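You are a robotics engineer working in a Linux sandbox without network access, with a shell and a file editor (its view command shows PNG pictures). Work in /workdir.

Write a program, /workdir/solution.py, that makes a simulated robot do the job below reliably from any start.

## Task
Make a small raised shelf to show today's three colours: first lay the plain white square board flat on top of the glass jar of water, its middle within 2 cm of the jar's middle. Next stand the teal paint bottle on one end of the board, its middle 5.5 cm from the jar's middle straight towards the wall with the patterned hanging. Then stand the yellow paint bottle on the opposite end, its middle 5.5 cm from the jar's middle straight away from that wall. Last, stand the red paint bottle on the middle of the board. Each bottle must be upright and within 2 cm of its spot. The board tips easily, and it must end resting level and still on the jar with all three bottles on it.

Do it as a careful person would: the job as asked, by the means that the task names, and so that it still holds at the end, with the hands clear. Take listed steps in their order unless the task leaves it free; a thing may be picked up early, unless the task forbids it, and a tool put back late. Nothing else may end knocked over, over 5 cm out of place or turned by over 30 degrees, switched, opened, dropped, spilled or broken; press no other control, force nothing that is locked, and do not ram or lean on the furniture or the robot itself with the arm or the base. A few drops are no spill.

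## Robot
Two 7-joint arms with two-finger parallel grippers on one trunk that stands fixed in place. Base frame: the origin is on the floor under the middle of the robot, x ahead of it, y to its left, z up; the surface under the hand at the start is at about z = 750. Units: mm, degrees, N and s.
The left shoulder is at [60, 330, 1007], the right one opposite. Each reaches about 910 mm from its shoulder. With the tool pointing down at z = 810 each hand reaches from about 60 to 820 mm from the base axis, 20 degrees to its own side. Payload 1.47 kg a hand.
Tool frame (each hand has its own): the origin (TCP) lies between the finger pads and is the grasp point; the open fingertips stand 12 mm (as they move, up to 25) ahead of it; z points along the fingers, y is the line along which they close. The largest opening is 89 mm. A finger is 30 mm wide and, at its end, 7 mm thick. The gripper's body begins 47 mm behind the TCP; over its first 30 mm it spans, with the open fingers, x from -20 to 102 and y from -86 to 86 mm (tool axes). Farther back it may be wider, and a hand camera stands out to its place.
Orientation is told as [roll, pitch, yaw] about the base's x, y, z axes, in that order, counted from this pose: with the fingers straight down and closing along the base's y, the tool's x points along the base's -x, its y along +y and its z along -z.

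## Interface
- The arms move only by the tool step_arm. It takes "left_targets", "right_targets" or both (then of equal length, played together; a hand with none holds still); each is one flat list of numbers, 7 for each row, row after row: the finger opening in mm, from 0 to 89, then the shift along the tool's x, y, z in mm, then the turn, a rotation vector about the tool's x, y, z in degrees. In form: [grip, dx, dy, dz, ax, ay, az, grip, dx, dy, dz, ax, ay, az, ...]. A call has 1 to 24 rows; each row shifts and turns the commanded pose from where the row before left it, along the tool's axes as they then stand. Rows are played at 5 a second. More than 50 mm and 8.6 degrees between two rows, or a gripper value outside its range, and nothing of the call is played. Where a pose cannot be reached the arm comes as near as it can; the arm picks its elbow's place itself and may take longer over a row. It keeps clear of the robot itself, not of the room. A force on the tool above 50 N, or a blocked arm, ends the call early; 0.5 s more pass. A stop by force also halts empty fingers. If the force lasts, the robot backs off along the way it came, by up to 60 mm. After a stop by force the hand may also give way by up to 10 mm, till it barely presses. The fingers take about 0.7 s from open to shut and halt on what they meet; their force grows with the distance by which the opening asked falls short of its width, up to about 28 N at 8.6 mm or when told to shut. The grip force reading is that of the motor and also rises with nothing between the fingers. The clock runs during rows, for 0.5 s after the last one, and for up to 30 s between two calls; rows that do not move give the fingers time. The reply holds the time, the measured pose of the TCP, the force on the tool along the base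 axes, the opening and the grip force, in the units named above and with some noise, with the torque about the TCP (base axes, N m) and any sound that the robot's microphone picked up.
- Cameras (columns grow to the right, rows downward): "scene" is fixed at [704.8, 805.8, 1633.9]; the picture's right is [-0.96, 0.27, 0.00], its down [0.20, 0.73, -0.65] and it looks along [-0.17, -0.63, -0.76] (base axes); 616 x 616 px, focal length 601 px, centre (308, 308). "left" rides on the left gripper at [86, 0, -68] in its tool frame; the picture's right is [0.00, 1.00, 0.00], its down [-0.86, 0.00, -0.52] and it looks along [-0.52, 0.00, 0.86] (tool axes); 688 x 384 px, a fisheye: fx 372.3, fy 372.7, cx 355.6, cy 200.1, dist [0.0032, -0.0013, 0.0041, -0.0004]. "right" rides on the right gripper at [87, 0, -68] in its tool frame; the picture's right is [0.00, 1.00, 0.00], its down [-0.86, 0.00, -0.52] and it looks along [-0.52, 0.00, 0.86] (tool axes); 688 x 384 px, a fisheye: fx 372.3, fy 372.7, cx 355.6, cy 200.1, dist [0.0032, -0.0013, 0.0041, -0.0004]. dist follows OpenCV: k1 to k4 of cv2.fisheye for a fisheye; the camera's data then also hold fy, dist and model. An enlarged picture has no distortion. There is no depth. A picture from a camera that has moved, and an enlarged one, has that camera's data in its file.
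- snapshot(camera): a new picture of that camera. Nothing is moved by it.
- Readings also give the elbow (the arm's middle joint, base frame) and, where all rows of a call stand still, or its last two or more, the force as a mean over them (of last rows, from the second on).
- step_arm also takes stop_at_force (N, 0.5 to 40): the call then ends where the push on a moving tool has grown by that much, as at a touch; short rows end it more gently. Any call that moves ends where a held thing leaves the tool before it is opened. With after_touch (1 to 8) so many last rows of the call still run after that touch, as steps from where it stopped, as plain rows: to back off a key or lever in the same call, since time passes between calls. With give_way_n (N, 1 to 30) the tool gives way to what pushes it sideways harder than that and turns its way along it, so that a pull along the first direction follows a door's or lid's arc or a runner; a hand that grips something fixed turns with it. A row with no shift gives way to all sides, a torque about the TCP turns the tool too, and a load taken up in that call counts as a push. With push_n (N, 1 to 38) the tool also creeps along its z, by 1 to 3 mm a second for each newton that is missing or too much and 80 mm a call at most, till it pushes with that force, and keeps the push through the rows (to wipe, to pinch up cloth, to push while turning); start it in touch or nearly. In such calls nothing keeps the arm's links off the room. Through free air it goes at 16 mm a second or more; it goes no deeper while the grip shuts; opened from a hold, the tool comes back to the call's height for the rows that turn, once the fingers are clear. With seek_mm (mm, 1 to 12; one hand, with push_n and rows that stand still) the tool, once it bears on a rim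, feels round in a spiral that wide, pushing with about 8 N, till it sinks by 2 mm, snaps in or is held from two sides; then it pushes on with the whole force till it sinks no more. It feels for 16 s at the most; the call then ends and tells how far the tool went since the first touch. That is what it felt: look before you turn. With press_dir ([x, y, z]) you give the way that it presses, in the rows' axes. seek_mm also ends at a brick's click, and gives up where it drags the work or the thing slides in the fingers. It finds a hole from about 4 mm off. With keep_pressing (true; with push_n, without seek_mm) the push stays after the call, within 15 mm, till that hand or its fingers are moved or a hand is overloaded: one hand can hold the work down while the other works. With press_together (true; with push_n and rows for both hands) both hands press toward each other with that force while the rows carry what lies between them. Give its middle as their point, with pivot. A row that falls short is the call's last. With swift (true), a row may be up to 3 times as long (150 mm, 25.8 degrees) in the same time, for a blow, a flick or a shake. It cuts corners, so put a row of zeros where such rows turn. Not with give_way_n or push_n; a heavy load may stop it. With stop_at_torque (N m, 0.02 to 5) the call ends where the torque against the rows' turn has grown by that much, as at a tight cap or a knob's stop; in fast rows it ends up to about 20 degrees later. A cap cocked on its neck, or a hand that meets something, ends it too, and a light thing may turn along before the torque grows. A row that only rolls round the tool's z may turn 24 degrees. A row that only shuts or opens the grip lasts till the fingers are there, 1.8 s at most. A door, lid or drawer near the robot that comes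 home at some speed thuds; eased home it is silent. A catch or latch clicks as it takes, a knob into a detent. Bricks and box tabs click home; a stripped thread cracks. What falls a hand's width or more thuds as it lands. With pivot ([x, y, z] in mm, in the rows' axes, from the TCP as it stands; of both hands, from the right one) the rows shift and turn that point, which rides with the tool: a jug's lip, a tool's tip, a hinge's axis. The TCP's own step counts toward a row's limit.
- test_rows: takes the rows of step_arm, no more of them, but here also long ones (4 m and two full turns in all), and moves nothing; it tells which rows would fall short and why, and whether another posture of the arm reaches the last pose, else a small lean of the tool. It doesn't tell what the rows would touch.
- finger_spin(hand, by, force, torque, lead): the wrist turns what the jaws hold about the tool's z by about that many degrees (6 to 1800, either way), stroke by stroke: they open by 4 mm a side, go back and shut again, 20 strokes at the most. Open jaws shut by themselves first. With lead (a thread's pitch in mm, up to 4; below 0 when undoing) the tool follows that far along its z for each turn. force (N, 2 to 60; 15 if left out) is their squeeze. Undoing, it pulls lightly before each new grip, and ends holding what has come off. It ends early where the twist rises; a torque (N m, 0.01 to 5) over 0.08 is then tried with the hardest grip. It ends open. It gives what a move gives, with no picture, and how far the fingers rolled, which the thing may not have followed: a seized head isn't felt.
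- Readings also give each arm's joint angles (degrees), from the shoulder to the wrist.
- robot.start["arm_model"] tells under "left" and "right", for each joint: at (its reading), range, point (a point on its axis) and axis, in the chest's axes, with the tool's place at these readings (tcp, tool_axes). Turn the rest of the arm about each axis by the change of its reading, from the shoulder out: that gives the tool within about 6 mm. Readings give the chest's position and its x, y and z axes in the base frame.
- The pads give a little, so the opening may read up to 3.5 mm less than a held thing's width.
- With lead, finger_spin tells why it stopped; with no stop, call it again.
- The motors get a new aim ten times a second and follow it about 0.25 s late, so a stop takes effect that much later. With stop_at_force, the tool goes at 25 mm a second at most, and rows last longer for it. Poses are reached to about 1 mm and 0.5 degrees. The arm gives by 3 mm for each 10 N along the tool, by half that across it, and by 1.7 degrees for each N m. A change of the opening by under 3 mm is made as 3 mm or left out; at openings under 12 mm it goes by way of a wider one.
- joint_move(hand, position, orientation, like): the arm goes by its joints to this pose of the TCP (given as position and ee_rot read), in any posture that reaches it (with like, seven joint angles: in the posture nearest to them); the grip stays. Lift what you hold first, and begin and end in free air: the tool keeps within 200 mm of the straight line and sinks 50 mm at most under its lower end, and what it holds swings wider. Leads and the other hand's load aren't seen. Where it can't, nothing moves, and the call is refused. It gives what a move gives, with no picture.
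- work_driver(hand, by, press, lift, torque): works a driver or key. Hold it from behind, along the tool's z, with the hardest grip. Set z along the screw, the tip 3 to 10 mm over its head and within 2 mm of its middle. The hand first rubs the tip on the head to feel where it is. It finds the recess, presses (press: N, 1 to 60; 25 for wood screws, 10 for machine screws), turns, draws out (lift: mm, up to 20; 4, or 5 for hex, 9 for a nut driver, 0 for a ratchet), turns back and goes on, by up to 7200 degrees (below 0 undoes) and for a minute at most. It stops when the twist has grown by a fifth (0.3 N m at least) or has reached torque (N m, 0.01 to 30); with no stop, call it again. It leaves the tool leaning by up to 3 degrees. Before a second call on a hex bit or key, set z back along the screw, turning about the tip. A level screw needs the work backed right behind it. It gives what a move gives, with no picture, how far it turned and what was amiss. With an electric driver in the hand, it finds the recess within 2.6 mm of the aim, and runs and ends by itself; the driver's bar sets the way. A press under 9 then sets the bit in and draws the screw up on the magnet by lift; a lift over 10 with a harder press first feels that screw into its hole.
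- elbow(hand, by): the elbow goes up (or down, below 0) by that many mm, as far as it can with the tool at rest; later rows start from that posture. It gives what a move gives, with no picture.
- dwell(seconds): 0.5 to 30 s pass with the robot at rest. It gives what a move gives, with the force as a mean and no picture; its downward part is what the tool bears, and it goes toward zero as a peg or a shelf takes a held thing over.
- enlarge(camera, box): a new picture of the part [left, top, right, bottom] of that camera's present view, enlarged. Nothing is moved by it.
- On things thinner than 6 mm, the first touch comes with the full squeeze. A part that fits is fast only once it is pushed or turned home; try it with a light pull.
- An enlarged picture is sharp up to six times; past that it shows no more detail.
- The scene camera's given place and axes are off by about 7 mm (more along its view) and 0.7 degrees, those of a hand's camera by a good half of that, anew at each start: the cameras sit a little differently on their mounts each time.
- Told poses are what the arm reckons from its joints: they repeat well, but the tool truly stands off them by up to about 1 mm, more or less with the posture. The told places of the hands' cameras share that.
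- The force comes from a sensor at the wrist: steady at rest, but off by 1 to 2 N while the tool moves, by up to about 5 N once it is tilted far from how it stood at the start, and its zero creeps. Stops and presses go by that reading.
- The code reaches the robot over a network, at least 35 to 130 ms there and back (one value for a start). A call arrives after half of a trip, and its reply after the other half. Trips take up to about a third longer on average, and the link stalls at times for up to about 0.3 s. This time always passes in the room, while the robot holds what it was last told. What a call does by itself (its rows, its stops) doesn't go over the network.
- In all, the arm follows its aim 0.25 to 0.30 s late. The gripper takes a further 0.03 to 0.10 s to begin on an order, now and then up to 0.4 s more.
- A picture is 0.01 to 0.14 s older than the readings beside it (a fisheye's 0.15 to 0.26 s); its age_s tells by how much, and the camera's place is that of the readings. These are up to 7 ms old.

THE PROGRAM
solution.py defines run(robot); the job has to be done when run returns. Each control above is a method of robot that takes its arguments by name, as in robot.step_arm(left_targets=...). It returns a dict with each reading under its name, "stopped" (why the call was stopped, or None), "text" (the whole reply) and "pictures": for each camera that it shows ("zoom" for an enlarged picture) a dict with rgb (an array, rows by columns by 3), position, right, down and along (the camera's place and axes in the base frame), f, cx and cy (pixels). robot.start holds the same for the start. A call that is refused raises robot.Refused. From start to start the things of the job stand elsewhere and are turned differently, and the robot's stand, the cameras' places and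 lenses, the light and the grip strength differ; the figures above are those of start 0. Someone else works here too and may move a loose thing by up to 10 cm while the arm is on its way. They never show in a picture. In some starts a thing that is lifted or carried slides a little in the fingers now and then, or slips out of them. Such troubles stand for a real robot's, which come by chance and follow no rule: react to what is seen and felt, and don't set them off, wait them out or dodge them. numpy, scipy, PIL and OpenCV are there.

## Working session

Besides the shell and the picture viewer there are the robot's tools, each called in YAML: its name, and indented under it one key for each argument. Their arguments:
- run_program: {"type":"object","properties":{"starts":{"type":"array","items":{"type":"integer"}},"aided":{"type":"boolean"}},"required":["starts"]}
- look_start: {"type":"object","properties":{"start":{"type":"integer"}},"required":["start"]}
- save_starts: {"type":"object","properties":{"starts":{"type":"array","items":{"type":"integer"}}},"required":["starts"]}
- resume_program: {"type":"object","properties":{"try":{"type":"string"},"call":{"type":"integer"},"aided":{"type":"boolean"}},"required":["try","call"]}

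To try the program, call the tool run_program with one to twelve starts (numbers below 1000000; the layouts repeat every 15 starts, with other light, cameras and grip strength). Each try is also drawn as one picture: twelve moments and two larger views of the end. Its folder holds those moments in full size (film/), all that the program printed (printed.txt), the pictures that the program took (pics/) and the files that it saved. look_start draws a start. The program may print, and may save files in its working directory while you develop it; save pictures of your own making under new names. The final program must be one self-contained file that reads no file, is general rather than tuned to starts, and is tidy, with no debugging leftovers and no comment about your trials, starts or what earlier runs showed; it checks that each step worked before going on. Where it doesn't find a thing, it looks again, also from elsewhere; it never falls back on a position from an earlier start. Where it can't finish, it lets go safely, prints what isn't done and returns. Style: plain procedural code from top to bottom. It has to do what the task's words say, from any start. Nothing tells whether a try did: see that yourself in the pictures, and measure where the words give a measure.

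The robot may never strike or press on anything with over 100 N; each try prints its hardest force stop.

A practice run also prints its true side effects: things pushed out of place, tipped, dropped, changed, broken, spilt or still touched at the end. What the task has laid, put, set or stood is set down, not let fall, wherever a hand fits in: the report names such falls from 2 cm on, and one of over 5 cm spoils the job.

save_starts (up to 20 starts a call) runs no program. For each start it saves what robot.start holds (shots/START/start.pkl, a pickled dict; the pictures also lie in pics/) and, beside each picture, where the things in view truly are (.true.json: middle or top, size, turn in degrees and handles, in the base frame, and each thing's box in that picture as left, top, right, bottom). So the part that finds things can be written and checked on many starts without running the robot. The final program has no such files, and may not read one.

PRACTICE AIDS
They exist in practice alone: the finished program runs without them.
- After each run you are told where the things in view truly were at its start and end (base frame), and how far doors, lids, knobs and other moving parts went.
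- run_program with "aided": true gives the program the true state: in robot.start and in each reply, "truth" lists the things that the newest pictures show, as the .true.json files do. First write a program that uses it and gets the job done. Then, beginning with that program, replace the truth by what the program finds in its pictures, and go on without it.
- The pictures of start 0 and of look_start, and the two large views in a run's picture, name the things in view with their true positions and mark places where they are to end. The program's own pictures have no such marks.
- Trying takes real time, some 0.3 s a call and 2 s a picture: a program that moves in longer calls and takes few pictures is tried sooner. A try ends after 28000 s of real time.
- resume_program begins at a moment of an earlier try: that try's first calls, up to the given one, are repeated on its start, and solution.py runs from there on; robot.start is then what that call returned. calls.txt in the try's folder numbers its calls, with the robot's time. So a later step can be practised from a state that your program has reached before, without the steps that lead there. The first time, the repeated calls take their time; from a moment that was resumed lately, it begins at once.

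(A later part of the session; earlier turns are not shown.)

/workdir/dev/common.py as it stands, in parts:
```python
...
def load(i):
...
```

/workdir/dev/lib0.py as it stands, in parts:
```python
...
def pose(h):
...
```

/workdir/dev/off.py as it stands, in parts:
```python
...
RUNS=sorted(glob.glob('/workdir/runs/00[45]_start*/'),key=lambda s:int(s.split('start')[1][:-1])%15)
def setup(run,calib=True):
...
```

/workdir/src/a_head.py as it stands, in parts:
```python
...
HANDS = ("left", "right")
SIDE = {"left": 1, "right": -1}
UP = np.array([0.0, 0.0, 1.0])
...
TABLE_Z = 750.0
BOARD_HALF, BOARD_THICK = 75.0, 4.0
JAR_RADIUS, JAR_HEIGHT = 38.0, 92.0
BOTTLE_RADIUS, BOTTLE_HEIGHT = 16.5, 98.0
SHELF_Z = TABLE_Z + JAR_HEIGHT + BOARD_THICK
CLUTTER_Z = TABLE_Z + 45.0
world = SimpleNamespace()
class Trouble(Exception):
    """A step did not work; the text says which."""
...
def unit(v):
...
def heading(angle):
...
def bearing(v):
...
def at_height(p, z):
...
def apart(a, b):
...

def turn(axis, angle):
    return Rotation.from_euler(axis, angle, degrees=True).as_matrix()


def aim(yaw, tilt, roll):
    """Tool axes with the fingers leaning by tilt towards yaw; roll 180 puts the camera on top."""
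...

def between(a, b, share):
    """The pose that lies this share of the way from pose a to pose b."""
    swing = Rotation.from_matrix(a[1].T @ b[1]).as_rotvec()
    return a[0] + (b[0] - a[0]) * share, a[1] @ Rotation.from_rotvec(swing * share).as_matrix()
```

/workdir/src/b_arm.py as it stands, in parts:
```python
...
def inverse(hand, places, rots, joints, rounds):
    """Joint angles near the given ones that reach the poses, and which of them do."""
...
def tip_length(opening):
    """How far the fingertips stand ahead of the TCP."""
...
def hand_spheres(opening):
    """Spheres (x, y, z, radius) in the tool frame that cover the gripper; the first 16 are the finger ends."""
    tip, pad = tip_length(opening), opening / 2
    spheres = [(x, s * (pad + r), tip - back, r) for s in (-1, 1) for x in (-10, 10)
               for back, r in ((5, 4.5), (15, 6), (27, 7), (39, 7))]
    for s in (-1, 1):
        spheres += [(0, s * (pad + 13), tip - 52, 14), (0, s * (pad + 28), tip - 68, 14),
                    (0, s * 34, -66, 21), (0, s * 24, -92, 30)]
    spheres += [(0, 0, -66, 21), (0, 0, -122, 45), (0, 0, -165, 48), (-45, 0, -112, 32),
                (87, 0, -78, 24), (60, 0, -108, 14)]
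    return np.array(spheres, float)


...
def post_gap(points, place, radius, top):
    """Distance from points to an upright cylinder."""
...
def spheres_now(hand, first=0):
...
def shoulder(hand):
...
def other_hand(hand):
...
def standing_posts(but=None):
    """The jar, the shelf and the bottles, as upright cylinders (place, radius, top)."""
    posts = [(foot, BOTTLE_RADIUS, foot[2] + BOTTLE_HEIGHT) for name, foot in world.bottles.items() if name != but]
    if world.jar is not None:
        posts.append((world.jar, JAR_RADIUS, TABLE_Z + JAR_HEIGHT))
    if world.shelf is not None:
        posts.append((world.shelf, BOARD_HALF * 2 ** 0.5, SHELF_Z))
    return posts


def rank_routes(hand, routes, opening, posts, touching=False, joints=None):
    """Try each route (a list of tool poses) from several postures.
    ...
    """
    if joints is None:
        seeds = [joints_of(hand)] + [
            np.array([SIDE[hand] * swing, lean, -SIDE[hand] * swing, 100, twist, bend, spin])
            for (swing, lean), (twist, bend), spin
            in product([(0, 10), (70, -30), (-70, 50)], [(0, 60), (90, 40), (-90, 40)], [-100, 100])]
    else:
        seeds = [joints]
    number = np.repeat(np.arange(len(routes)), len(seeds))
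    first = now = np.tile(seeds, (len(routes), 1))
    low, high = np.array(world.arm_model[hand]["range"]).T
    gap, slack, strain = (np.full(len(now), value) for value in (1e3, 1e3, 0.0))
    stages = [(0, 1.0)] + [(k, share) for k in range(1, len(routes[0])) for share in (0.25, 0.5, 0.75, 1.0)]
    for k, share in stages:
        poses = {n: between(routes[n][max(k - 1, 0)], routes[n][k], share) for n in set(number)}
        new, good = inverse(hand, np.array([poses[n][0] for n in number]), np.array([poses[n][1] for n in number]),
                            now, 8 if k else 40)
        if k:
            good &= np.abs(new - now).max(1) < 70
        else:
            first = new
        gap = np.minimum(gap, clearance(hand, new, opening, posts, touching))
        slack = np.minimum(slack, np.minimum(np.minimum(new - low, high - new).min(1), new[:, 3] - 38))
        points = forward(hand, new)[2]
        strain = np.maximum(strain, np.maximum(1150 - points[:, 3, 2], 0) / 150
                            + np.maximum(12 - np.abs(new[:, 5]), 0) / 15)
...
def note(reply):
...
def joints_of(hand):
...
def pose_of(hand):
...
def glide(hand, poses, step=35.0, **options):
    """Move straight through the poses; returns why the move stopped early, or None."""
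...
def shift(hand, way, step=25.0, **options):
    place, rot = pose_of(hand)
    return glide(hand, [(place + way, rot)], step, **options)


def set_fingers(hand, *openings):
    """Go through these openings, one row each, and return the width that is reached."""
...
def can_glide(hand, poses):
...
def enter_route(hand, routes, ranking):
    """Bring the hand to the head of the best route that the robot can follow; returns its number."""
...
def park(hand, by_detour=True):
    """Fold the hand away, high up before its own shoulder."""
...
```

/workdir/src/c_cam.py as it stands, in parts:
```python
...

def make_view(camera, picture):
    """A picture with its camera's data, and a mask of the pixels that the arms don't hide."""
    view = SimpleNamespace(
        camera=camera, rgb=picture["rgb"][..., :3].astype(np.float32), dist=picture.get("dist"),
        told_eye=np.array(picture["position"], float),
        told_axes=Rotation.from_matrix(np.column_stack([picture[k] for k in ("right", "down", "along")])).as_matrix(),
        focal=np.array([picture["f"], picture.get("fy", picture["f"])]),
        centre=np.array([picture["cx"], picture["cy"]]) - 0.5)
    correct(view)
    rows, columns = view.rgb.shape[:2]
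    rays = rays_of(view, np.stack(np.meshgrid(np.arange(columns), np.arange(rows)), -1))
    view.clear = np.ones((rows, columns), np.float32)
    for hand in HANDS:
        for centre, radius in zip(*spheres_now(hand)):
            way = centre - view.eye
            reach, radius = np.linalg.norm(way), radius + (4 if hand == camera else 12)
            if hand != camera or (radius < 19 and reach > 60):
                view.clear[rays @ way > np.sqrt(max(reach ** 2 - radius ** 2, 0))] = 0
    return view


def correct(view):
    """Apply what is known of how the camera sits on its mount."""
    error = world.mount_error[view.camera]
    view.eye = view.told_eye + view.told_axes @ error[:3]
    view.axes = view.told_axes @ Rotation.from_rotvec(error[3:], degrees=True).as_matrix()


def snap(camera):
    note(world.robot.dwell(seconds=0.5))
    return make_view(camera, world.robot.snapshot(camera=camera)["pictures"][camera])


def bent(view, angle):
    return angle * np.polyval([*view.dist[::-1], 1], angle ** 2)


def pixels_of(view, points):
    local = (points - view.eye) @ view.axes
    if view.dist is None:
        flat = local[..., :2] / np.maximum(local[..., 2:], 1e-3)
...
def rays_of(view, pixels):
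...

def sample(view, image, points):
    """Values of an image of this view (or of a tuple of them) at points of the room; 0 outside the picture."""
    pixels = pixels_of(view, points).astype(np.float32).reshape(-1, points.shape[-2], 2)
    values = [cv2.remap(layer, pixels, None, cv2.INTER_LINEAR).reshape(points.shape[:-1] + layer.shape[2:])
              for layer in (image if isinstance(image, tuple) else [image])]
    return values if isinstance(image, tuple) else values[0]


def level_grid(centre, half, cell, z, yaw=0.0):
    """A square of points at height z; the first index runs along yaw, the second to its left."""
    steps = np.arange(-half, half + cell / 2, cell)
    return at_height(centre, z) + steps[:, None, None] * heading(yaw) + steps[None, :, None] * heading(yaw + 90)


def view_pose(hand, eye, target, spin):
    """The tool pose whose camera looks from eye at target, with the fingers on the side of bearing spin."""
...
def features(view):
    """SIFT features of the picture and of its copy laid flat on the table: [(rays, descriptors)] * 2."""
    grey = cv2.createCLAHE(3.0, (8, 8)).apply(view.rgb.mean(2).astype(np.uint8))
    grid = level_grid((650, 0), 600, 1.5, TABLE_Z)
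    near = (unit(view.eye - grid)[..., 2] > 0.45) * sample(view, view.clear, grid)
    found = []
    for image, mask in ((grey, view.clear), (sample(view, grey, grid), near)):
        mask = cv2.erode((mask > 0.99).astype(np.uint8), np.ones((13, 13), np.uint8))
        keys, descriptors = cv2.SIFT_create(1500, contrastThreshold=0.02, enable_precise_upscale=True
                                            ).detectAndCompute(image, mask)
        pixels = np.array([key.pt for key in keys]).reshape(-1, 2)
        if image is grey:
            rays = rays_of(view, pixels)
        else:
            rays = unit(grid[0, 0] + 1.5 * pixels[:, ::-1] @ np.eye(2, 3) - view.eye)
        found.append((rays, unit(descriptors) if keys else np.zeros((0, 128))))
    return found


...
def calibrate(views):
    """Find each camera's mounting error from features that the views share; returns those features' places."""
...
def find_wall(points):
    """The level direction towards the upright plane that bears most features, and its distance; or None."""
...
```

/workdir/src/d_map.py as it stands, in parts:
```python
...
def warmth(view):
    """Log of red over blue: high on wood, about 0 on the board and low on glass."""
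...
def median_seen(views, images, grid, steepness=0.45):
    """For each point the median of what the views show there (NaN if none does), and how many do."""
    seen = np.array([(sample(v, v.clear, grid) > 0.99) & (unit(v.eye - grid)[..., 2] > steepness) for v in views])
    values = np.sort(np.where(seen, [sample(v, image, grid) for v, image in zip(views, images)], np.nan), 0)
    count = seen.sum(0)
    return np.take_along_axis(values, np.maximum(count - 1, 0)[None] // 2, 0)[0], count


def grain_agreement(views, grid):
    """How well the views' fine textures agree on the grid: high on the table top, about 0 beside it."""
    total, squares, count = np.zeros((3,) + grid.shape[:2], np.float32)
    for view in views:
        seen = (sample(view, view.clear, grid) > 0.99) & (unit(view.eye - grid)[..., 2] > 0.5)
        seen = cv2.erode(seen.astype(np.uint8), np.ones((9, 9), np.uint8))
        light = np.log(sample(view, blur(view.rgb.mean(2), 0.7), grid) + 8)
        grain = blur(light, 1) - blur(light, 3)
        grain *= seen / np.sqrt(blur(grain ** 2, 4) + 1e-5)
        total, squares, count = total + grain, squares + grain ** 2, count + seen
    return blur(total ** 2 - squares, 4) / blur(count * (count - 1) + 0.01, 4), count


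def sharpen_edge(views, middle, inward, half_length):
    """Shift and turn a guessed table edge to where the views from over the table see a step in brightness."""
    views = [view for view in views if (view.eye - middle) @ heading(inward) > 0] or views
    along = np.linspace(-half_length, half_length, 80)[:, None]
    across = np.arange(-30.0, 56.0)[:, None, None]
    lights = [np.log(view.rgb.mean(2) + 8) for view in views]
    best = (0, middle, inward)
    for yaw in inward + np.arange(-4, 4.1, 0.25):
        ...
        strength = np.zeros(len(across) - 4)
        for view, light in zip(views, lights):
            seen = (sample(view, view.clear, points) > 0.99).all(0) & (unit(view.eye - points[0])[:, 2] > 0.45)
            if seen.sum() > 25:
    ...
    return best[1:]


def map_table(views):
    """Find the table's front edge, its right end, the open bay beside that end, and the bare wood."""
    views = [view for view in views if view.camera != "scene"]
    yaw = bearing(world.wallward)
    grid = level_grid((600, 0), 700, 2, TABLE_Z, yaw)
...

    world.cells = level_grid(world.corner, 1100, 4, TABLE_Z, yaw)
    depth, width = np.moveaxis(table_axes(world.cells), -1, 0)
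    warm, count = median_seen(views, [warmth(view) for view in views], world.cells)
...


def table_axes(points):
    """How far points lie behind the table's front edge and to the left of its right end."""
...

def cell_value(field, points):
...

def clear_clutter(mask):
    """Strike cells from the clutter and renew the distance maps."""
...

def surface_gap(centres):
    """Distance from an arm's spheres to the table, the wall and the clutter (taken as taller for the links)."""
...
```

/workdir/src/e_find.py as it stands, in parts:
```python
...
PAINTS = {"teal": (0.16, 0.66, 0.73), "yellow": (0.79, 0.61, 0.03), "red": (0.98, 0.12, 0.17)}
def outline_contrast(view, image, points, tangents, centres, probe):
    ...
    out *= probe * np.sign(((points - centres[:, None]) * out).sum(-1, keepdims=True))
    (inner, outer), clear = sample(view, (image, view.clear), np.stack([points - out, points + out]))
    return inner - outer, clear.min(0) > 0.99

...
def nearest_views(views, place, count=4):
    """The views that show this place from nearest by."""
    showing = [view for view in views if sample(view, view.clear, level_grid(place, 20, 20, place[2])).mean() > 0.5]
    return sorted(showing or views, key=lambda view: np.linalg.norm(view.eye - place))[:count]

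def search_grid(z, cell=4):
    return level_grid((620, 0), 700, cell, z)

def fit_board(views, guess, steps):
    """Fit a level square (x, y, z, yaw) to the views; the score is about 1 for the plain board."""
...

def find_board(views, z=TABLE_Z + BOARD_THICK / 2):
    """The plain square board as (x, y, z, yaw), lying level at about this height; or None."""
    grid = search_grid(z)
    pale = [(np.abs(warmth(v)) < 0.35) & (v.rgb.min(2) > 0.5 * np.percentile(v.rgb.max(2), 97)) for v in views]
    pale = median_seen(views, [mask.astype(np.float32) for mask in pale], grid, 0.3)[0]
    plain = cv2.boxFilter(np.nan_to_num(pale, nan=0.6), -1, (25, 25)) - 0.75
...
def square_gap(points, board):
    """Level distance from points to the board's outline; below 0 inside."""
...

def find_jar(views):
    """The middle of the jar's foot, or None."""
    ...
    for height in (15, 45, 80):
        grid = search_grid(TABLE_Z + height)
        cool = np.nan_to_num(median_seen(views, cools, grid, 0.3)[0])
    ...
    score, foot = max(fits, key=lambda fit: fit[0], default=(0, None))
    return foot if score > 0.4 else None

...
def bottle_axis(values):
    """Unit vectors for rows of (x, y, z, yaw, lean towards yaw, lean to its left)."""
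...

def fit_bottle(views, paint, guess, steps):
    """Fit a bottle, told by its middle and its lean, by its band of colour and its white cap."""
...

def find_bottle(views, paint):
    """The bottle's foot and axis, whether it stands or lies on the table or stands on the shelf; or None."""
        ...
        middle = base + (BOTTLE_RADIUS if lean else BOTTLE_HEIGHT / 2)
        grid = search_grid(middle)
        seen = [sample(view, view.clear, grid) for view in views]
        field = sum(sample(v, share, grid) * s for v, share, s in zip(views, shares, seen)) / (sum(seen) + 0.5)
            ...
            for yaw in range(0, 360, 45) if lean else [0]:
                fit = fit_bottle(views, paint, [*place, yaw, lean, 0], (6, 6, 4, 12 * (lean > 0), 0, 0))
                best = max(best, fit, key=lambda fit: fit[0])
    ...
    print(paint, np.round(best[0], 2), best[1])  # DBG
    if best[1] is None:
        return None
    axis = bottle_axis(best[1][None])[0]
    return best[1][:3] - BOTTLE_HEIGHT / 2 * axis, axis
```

View /workdir/dev/o.png

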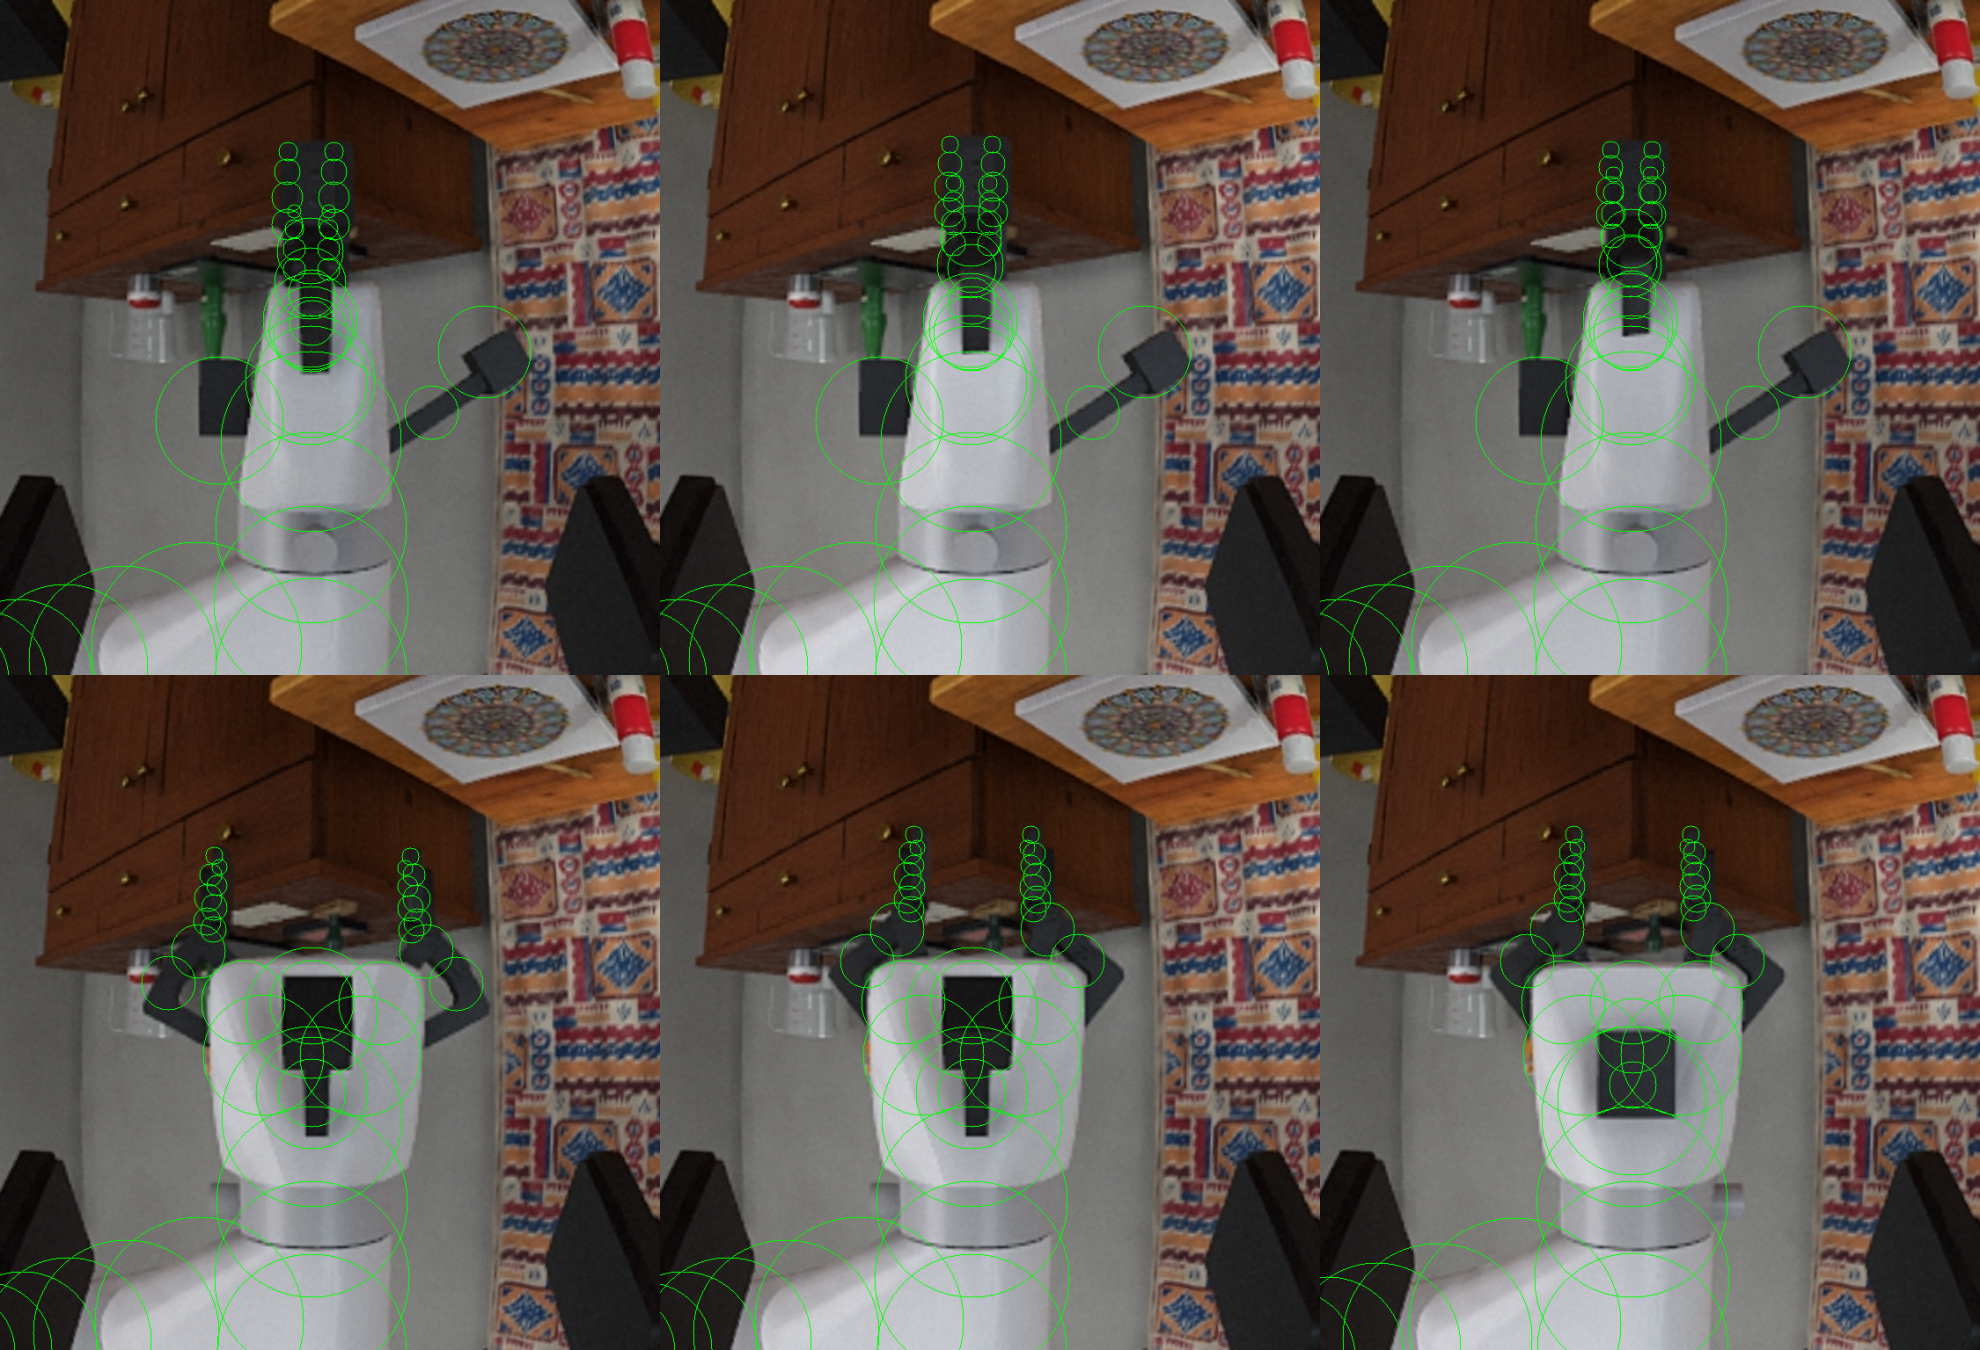

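```bash
cd /workdir && cp -r src src_v0 && python3 - <<'E'
import re
def sub(f,a,b,n=1):
    s=open(f).read()
    assert a in s,(f,a)
    open(f,'w').write(s.replace(a,b) if n==0 else s.replace(a,b,n))
f='src/a_head.py'
sub(f,'Rotation.from_matrix(a[1].T @ b[1]).as_rotvec()','Rotation.from_matrix(np.swapaxes(a[1], -1, -2) @ b[1]).as_rotvec()')
sub(f,'''def between(''','''def moved(pose, way):
    return pose[0] + way, pose[1]


def between(''')
sub(f,'''def turn(axis''','''def lean_of(axis):
    return np.degrees(np.arccos(np.clip(axis[2], -1, 1)))


def turn(axis''')
f='src/b_arm.py'
sub(f,'(0, s * (pad + 28), tip - 68, 14)','(0, s * (pad + 28), tip - 75, 15)')
sub(f,'(-45, 0, -112, 32)','(-36, 0, -102, 26)')
sub(f,'''    posts = [(foot, BOTTLE_RADIUS, foot[2] + BOTTLE_HEIGHT) for name, foot in world.bottles.items() if name != but]
''','''    posts = [(foot + axis * height, BOTTLE_RADIUS, foot[2] + axis[2] * BOTTLE_HEIGHT + (1 - axis[2]) * BOTTLE_RADIUS)
             for paint, (foot, axis) in world.bottles.items() if paint != but
             for height in ((0,) if lean_of(axis) < 10 else (12, 49, 86))]
''')
sub(f,'''        poses = {n: between(routes[n][max(k - 1, 0)], routes[n][k], share) for n in set(number)}
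        new, good = inverse(hand, np.array([poses[n][0] for n in number]), np.array([poses[n][1] for n in number]),
                            now, 8 if k else 40)
''','''        ends = [(places[number, end], rots[number, end]) for end in (max(k - 1, 0), k)]
        new, good = inverse(hand, *between(*ends, share), now, 8 if k else 40)
''')
sub(f,'''    number = np.repeat(np.arange(len(routes)), len(seeds))
    first = now = np.tile(seeds, (len(routes), 1))
''','''    if not routes:
        return []
    places, rots = (np.array([[pose[part] for pose in route] for route in routes]) for part in (0, 1))
    in_reach = np.linalg.norm(places - 215 * rots[..., 2] - shoulder(hand), axis=-1).max(1) < 800
    if not in_reach.any():
        return []
    number = np.repeat(np.flatnonzero(in_reach), len(seeds))
    first = now = np.tile(seeds, (in_reach.sum(), 1))
''')
sub(f,'''    place, rot = pose_of(hand)
    return glide(hand, [(place + way, rot)], step, **options)
''','''    return glide(hand, [moved(pose_of(hand), way)], step, **options)


def feel_down(hand, height, force):
    """Lower the hand till it bears on something, which is expected with the TCP at this height."""
    last = None
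    for _ in range(5):
        if not shift(hand, (height - 8 - pose_of(hand)[0][2]) * UP, 2.0, stop_at_force=force):
            return False
        now = pose_of(hand)[0][2]
        print('  felt', round(now - height, 1), world.reading[hand + "_wrist_force"])  # DBG
        if now < height + 3 or (last is not None and last - now < 1.5):
            return True
        last = now
    return False
''')
f='src/c_cam.py'
s=open(f).read()
a=s.index('def make_view');b=s.index('def correct')
s=s[:a]+'''def make_view(camera, picture):
    """A picture with its camera's data, and for each pixel how far it can see before an arm is in the way."""
    view = SimpleNamespace(
        camera=camera, rgb=picture["rgb"][..., :3].astype(np.float32), dist=picture.get("dist"),
        told_eye=np.array(picture["position"], float),
        told_axes=Rotation.from_matrix(np.column_stack([picture[k] for k in ("right", "down", "along")])).as_matrix(),
        focal=np.array([picture["f"], picture.get("fy", picture["f"])]),
        centre=np.array([picture["cx"], picture["cy"]]) - 0.5)
    correct(view)
    view.sight = np.pad(np.full(np.array(view.rgb.shape[:2]) - 2, 5000, np.float32), 1)
    for hand in HANDS:
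        centres, radii = spheres_now(hand)
        ahead = (radii < 16) & (np.linalg.norm(centres - view.eye, axis=1) > 60) | (hand != camera)
        view = behind_spheres(view, centres[ahead], 1.15 * radii[ahead] + 4)
    return view


def all_rays(view):
    rows, columns = view.rgb.shape[:2]
    return rays_of(view, np.stack(np.meshgrid(np.arange(columns), np.arange(rows)), -1)).astype(np.float32)


def behind_spheres(view, centres, radii):
    """A copy of the view in which these spheres hide what lies behind them."""
    rays, sight = all_rays(view), view.sight.copy()
    for way, radius in zip((centres - view.eye).astype(np.float32), radii):
        reach = np.linalg.norm(way)
        sight[(rays @ way > np.sqrt(max(reach ** 2 - radius ** 2, 0))) & (sight > reach)] = reach
    return SimpleNamespace(**{**vars(view), "sight": sight})


def behind_board(view, board):
    """A copy of the view in which the board hides what lies behind it."""
    rays = all_rays(view)
    reach = (board[2] - view.eye[2]) / (rays[..., 2] + 1e-6)
    hit = (reach > 0) & (square_gap(view.eye + reach[..., None] * rays, board) < 8)
    return SimpleNamespace(**{**vars(view), "sight": np.where(hit, 0, view.sight).astype(np.float32)})


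'''+s[b:]
a=s.index('def sample');b=s.index('def level_grid')
s=s[:a]+'''def sample(view, image, points, blend=cv2.INTER_LINEAR):
    """Values of an image of this view at points of the room; 0 outside the picture."""
    pixels = pixels_of(view, points).astype(np.float32).reshape(-1, points.shape[-2], 2)
    return cv2.remap(image, pixels, None, blend).reshape(points.shape[:-1] + image.shape[2:])


def shows(view, points, steepness=-1.0):
    """Which points are in the picture, not hidden, and looked down on at least this steeply (a sine)."""
    way = view.eye - points
    reach = np.linalg.norm(way, axis=-1)
    return (sample(view, view.sight, points, cv2.INTER_NEAREST) > reach) & (way[..., 2] > steepness * reach)


'''+s[b:]
s=s.replace('''    near = (unit(view.eye - grid)[..., 2] > 0.45) * sample(view, view.clear, grid)
''','').replace('''((grey, view.clear), (sample(view, grey, grid), near))''','''((grey, view.sight > 3000), (sample(view, grey, grid), shows(view, grid, 0.45)))''').replace('(mask > 0.99).astype','mask.astype')
s=s.replace('''def bent(''','''def zoom_on(place, half):
    """An enlarged part of the scene camera's picture around the place, as a list of one view or of none."""
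    scene = world.scene
    middle, size = pixels_of(scene, place), np.array(scene.rgb.shape[1::-1])
    if (middle < 0).any() or (middle > size).any():
        return []
    span = int(min(2 * half * scene.focal[0] / np.linalg.norm(place - scene.eye), size.min()))
    corner = np.clip(middle - span / 2, 0, size - span).astype(int)
    reply = world.robot.enlarge(camera="scene", box=[*corner.tolist(), *(corner + span).tolist()])
    return [make_view("scene", reply["pictures"]["zoom"])]


def bent(''')
s=s.replace('''def snap(camera):
    note(world.robot.dwell(seconds=0.5))
''','''def snap(camera):
''')
open(f,'w').write(s)
f='src/d_map.py'
sub(f,'(sample(v, v.clear, grid) > 0.99) & (unit(v.eye - grid)[..., 2] > steepness) for v in views','shows(view, grid, steepness) for view in views')
sub(f,'''        seen = (sample(view, view.clear, grid) > 0.99) & (unit(view.eye - grid)[..., 2] > 0.5)
        seen = cv2.erode(seen.astype(np.uint8), np.ones((9, 9), np.uint8))''','''        seen = cv2.erode(shows(view, grid, 0.5).astype(np.uint8), np.ones((9, 9), np.uint8))''')
sub(f,'(sample(view, view.clear, points) > 0.99).all(0) & (unit(view.eye - points[0])[:, 2] > 0.45)','shows(view, points, 0.45).all(0)')
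s=open(f).read()
a=s.index('\n    world.cells = level_grid');b=s.index('def table_axes')
s=s[:a]+'''

def map_clutter(views):
    """Map what lies on the table apart from the jar and the board; what was not seen counts as clutter."""
    cells = level_grid(world.corner, 1100, 4, TABLE_Z, bearing(world.wallward))
    views = [behind_spheres(view, world.jar + np.outer([15, 46, 77], UP), [46] * 3) for view in views]
    warm = median_seen(views, [warmth(view) for view in views], cells)[0]
    depth, width = np.moveaxis(table_axes(cells), -1, 0)
    bare = (warm > 0.62 * world.wood) | (square_gap(cells, world.board) < 12)
    bare |= np.linalg.norm(cells - world.jar, axis=-1) < JAR_RADIUS + np.where(np.isnan(warm), 45, 14)
    open_space = (depth < 0) | ((width < 0) & (depth < world.bay_depth))
    clutter = ~open_space & ~(bare & (width >= 0)) & ~((depth < 10) | ((width < 10) & (depth < world.bay_depth)))
    world.to_clutter = 4 * ndimage.distance_transform_edt(~ndimage.binary_opening(clutter, np.ones((2, 2))))
    world.to_table = 4 * ndimage.distance_transform_edt(open_space)


def table_point(depth, width):
    return world.corner + np.multiply.outer(depth, world.wallward) + np.multiply.outer(width, world.leftward)


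'''+s[b:]
a=s.index('def clear_clutter');b=s.index('def surface_gap')
s=s[:a]+s[b:]
s=s.replace('''    """Find the table's front edge, its right end, the open bay beside that end, and the bare wood."""
    views = [view for view in views if view.camera != "scene"]
''','''    """Find the table's front edge, its right end, the open bay beside that end, and the colour of its wood."""
''')
open(f,'w').write(s)

f='src/e_find.py'
sub(f,'''    (inner, outer), clear = sample(view, (image, view.clear), np.stack([points - out, points + out]))
    return inner - outer, clear.min(0) > 0.99''','''    inner, outer = sample(view, image, np.stack([points - out, points + out]))
    return inner - outer, shows(view, points - out) & shows(view, points + out)''')
sub(f,'sample(view, view.clear, level_grid(place, 20, 20, place[2])).mean() > 0.5','shows(view, level_grid(place, 60, 30, place[2])).mean() > 0.3')
sub(f,'''def search_grid(z, cell=4):
    return level_grid((620, 0), 700, cell, z)''','''def search_grid(z, near):
    return level_grid((620, 0), 700, 4, z) if near is None else level_grid(near, 200, 4, z)''')
sub(f,'''def find_board(views, z=TABLE_Z + BOARD_THICK / 2):''','''def find_board(views, z, near=None):''')
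sub(f,'''    grid = search_grid(z)
''','''    grid = search_grid(z, near)
''')
sub(f,'def find_jar(views):','def find_jar(views, near=None):')
sub(f,'search_grid(TABLE_Z + height)','search_grid(TABLE_Z + height, near)')
sub(f,'def find_bottle(views, paint):','def find_bottle(views, paint, near=None):')
sub(f,'search_grid(middle)','search_grid(middle, near)')
sub(f,'seen = [sample(view, view.clear, grid) for view in views]','seen = [shows(view, grid).astype(np.float32) for view in views]')
sub(f,'(6, 6, 4, 12 * (lean > 0), 0, 0)','(6, 6, 4 * (lean > 0), 12 * (lean > 0), 0, 0)')
sub(f,'''    if best[1] is None:
        return None
    axis = bottle_axis(best[1][None])[0]
    return best[1][:3] - BOTTLE_HEIGHT / 2 * axis, axis
''','''    return None if best[1] is None else foot_and_axis(best[1])
''')
sub(f,'''def fit_bottle(''','''def foot_and_axis(values):
    axis = bottle_axis(values[None])[0]
    return values[:3] - BOTTLE_HEIGHT / 2 * axis, axis


def fit_bottle(''')
sub(f,'return foot if score > 0.4 else None','return foot if score > 0.55 else None')
sub('src/a_head.py','''SHELF_Z = ''','''BOARD_Z = TABLE_Z + BOARD_THICK / 2
SHELF_Z = ''')
E
cat > src/f_look.py <<'E'
# ---------------------------------------------------------------- looking

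SURVEY = [((370, 300, 1230), (400, 250, 750), 180), ((640, 260, 1230), (720, 230, 750), 180),
          ((480, 30, 1230), (560, 100, 750), 100), ((300, 330, 1200), (650, 200, 750), 25),
          ((380, 120, 1180), (1000, 120, 880), 0), ((400, 320, 1130), (1000, 200, 880), 5)]


def survey(extra):
    """Look over the table and the wall with both hands, from places shifted by extra; returns the views."""
    views = []
    for hand in HANDS:
        park(hand)
    for hand in HANDS:
        mirror = np.array([1.0, SIDE[hand], 1.0])
        set_fingers(hand, 89)
        for eye, target, spin in SURVEY:
            routes = [[view_pose(hand, mirror * eye + extra, mirror * target + 3 * extra, SIDE[hand] * spin + more)]
                      for more in (0, -15, 15)]
            if enter_route(hand, routes, rank_routes(hand, routes, 89, standing_posts())) is not None:
                rest()
                views.append(snap(hand))
        park(hand)
    return views


def rest():
    note(world.robot.dwell(seconds=0.5))


def hidden_share(hand, eye, place):
    """How much of the space around the place the other arm and the bottles hide from this eye."""
    centres, radii = spheres_now(other_hand(hand))
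    for foot, axis in world.bottles.values():
        if apart(foot, place) > 25:
            centres, radii = np.vstack([centres, foot + np.outer([16, 49, 82], axis)]), np.r_[radii, 20, 20, 20]
    ways = place + 35 * np.array(list(product((-1, 0, 1), repeat=3))) - eye
    along = (centres - eye) @ unit(ways).T
    near = ((centres - eye) ** 2).sum(1)[:, None] - along ** 2 < radii[:, None] ** 2
    return (near & (along < np.linalg.norm(ways, axis=1))).any(0).mean()


def watch(hand, place, slope, distance=340):
    """Bring the hand's camera to where it looks down on the place at this slope; tells whether it got there."""
    offset, axes = world.mount[hand]
    routes, hidden = [], []
    for yaw, spin in product(range(0, 360, 20), (0, 90, 180, 270)):
        camera = aim(yaw, 90 - slope, spin)
        eye, rot = place - distance * camera[:, 2], camera @ axes.T
        routes.append([(eye - rot @ offset, rot)])
        hidden.append(hidden_share(hand, eye, place))
    posts = [(foot, radius + 40, top + 30) for foot, radius, top in standing_posts()]
    ranking = rank_routes(hand, routes, world.opening[hand], posts)
    return enter_route(hand, routes, sorted(ranking, key=lambda r: r[0] + 6 * hidden[r[1]])) is not None


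def glance(place, half=170):
    """New views of the place from every camera that faces it."""
    rest()
    views = zoom_on(place, half)
    for hand in HANDS:
        tcp, rot = pose_of(hand)
        offset, axes = world.mount[hand]
        way = (place - tcp - rot @ offset) @ rot @ axes
        if np.linalg.norm(way) < 700 and abs(way[0]) < 1.2 * way[2] and abs(way[1]) < 0.7 * way[2]:
            views.append(snap(hand))
    dbg_views(views)  # DBG
    return views


def need(found, name):
    if found is None:
        raise Trouble(f"the {name} was not found")
    return found


def locate_things(views):
    """Find the jar, the board and the three bottles anywhere in these views."""
    world.board = find_board(views, SHELF_Z - BOARD_THICK / 2)
    world.shelf = world.board
    if world.shelf is None:
        world.jar = need(find_jar(views), "jar")
        world.board = need(find_board(views, BOARD_Z), "board")
    else:
        world.jar = need(find_jar([behind_board(view, world.board) for view in views], world.board), "jar")
    world.bottles = {paint: need(find_bottle(views, paint), paint + " bottle") for paint in PAINTS}
    dbg_state()  # DBG
    map_clutter(views)


def study_room():
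    """Calibrate the cameras, find the wall and the table's edges, and locate the things."""
    views = []
    for extra in ((0, 0, 0), (-30, 50, 0), (-30, -50, 0)):
        views = views[-12:] + survey(np.array(extra))
        rest()
        world.scene = snap("scene")
        try:
            if world.corner is None:
                points = calibrate(views + [world.scene])
                world.wallward, world.wall_distance = need(find_wall(points), "wall with the hanging")
                map_table(views)
            return locate_things(views[-12:])
        except Trouble as trouble:
            print(f"Looking again: {trouble}.")
    raise Trouble("the things could not be found from anywhere")


E
cat > src/g_board.py <<'E'
# ---------------------------------------------------------------- the board

BOARD_INSET = 35.0
SLIDE_OPENING, PINCH_OPENING = 46, 36
BOARD_CARRY_Z = SHELF_Z + 30


def board_gap(places, yaw):
    """Least gap between the board, lying at these places, and the jar, the bottles and the clutter."""
    rim = np.array([BOARD_HALF * heading(yaw + side) + along * heading(yaw + side + 90)
                    for side in range(0, 360, 90) for along in np.linspace(-75, 60, 10)])
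    points = at_height((0, 0), TABLE_Z) + places[..., None, :] * [1, 1, 0] + rim
    gap = cell_value(world.to_clutter, points)
    for post in standing_posts():
        gap = np.minimum(gap, post_gap(points, *post))
    return gap.min(-1)


def slide_paths():
    """Ways to slide the board to a free edge, as (cost, the board half way, the board at the edge)."""
    start = world.board
    goals = [(BOARD_INSET, width) for width in np.r_[45:700:55, table_axes(start[:3])[1]]]
    goals += [(depth, BOARD_INSET) for depth in np.arange(45, world.bay_depth - 75, 25)]
    depths, widths = np.meshgrid(np.arange(BOARD_INSET, 450, 8), np.arange(BOARD_INSET, 800, 8), indexing="ij")
    vias = np.stack([depths[::3, ::4], widths[::3, ::4]], -1).reshape(-1, 2)
    vias = np.vstack([vias, table_axes(start[:3])])
    shares = np.linspace(0, 1, 25)[:, None, None]
    askew = (start[3] - bearing(world.wallward) + 45) % 90 - 45
    paths = []
    for twist in (0, -askew, np.copysign(30, askew) - askew):
        first = table_axes(start[:3]) + shares[::2] * (vias - table_axes(start[:3]))
        gaps = np.array([board_gap(table_point(*points.T), start[3] + twist * share)
                         for points, share in zip(first, shares[::2].ravel())])
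        leeway = np.minimum(gaps[0] - 3, 12) * np.clip(1 - np.linalg.norm(first - first[0], axis=-1) / 60, 0, 1)
        first_gap = np.where(gaps > leeway, np.maximum(gaps, 12 * (leeway != 0)), 0).min(0)
        field = board_gap(table_point(depths, widths), start[3] + twist)
        for goal in goals:
            second = np.moveaxis(vias + shares * (goal - vias) - BOARD_INSET, -1, 0) / 8
            gap = np.minimum(first_gap, ndimage.map_coordinates(field, second, order=1, mode="nearest").min(0))
            length = np.linalg.norm(vias - first[0], axis=1) + np.linalg.norm(vias - goal, axis=1)
            cost = length / 300 + 40 / np.clip(gap, 0.1, 50) + abs(twist) / 60
            best = cost.argmin()
            if gap[best] > 5:
                paths.append((cost[best], *(np.r_[table_point(*point)[:2], BOARD_Z, start[3] + twist]
                                            for point in (vias[best], goal))))
    return paths


def pinch_routes(board):
    """Ways to pinch the board where it juts over an edge, as (cost, route)."""
    choices = []
    edges = (bearing(world.wallward), bearing(world.leftward))
    for inward, inset in zip(edges, table_axes(board[:3])):
        for slant, roll in product((0, -15, 15, -30, 30), (90, 270)):
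            along = heading(inward + slant)
            tips = max((inset + 11 + 15 * abs(np.sin(np.radians(slant)))) / np.cos(np.radians(slant)), 50)
            overlap = BOARD_HALF / np.abs(along @ turn("z", board[3])).max() - tips
            if overlap > 19:
                grip = board[:3] - (tips + tip_length(0)) * along, aim(inward + slant, 90, roll)
                before = moved(grip, -(overlap + 35) * along)
                choices.append((max(36 - overlap, 0) / 15, [
                    moved(before, 130 * UP), before, grip, moved(grip, (BOARD_CARRY_Z - BOARD_Z) * UP)]))
    return choices


def lay_routes(pose, board):
    """Ways to carry the board, held in this pose, over the jar, to lay it there and to draw back."""
    routes = []
    for twist in range(-120, 121, 20):
        swing = turn("z", twist)
        above = at_height(world.jar + swing @ (pose[0] - board[:3]), BOARD_CARRY_Z), swing @ pose[1]
        laid = moved(above, (SHELF_Z - BOARD_THICK / 2 - BOARD_CARRY_Z) * UP)
        back = moved(laid, -85 * laid[1][:, 2])
        routes.append([pose, above, laid, back, moved(back, 110 * UP)])
    return routes


def rank_pinches(boards, costs):
    """The best pinches that lead on to the jar, as (cost, board number, hand, route, first joints)."""
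    choices = [(costs[n] + cost, n, route) for n, board in enumerate(boards) for cost, route in pinch_routes(board)]
    found = []
    for hand in HANDS:
        ranking = rank_routes(hand, [choice[2] for choice in choices], PINCH_OPENING, standing_posts())
        tried = []
        for cost, number, first, last in sorted(ranking, key=lambda r: r[0] + choices[r[1]][0]):
            if len(tried) < 12 and not any(number == n and np.abs(first - q).max() < 40 for n, q in tried):
                tried.append((number, first))
                extra, n, route = choices[number]
                lays = rank_routes(hand, lay_routes(route[-1], boards[n]), 12, standing_posts(), joints=last)
                if lays:
                    found.append((cost + extra + lays[0][0], n, hand, route, first))
    return sorted(found, key=lambda choice: choice[0])


def slide_routes(hand, via, goal):
    """Ways to press the fingertips on the board and to draw it along."""
    start, routes = world.board, []
    outward = bearing((start[:3] + goal[:3]) / 2 - shoulder(hand))
    for yaw, tilt, aside in product(outward + np.arange(-90, 91, 22.5), (12, 28, 44), (0, 38)):
        rot = aim(yaw, tilt, 180)
        offset = BOARD_THICK / 2 * UP - aside * heading(yaw) - rot @ [-15, 0, tip_length(SLIDE_OPENING)]
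        poses = [(board[:3] + turn("z", board[3] - start[3]) @ offset, turn("z", board[3] - start[3]) @ rot)
                 for board in (start, via, goal)]
        routes.append([moved(poses[0], 130 * UP), *poses, moved(poses[-1], 130 * UP)])
    return routes


def plan_slide():
    """The hand, its routes and their ranking for a slide that ends where the board can be pinched."""
    paths = slide_paths()
    pinches = rank_pinches([path[2] for path in paths], [path[0] for path in paths])
    print('slide paths', len(paths), 'pinches', [(round(p[0], 1), p[2], table_axes(paths[p[1]][2][:3]).round()) for p in pinches[:3]])  # DBG
    for number in list(dict.fromkeys(pinch[1] for pinch in pinches))[:5]:
        _, via, goal = paths[number]
        for end in (goal, via):
            plans = []
            for hand in HANDS:
                routes = slide_routes(hand, via, end)
                ranking = rank_routes(hand, routes, SLIDE_OPENING, standing_posts(), touching=True)
                if ranking and apart(end, world.board) > 3:
                    plans.append((hand, routes, sorted(ranking, key=lambda r: r[0] + 0.7 * (r[1] % 2))))
            if plans:
                print('slide', table_axes(world.board[:3]).round(), table_axes(via[:3]).round(), table_axes(end[:3]).round(), round(end[3] - world.board[3]), paths[number][0])  # DBG
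                return min(plans, key=lambda plan: plan[2][0][0])
    raise Trouble("there is no clear way to slide the board to an edge")


def look_at_board():
    """Find the board on the table and the jar anew; returns how far either is from where it was."""
    board, jar = world.board, world.jar
    views = glance(board[:3], 260)
    world.board = need(find_board(views, BOARD_Z, board), "board")
    if sum(shows(view, level_grid(jar, 40, 40, TABLE_Z + 50)).mean() for view in views) > 0.8:
        world.jar = need(find_jar(views, jar), "jar")
    dbg_state()  # DBG
    return max(apart(board, world.board), apart(jar, world.jar), abs((board[3] - world.board[3] + 45) % 90 - 45))


def slide_board():
    """Draw the board with the fingertips till it juts over a free edge of the table."""
    hand, routes, ranking = plan_slide()
    set_fingers(hand, SLIDE_OPENING)
    _, touch, via, goal, above = routes[need(enter_route(hand, routes, ranking), "way to the board")]
    if look_at_board() > 9:
        return park(hand)
    if glide(hand, [moved(touch, 14 * UP)], stop_at_force=8) or not feel_down(hand, touch[0][2], 3):
        raise Trouble("the fingers did not come down on the board")
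    press = (pose_of(hand)[0][2] - 2 - touch[0][2]) * UP
    stopped = glide(hand, [moved(pose, press) for pose in (touch, via, goal)], 12)
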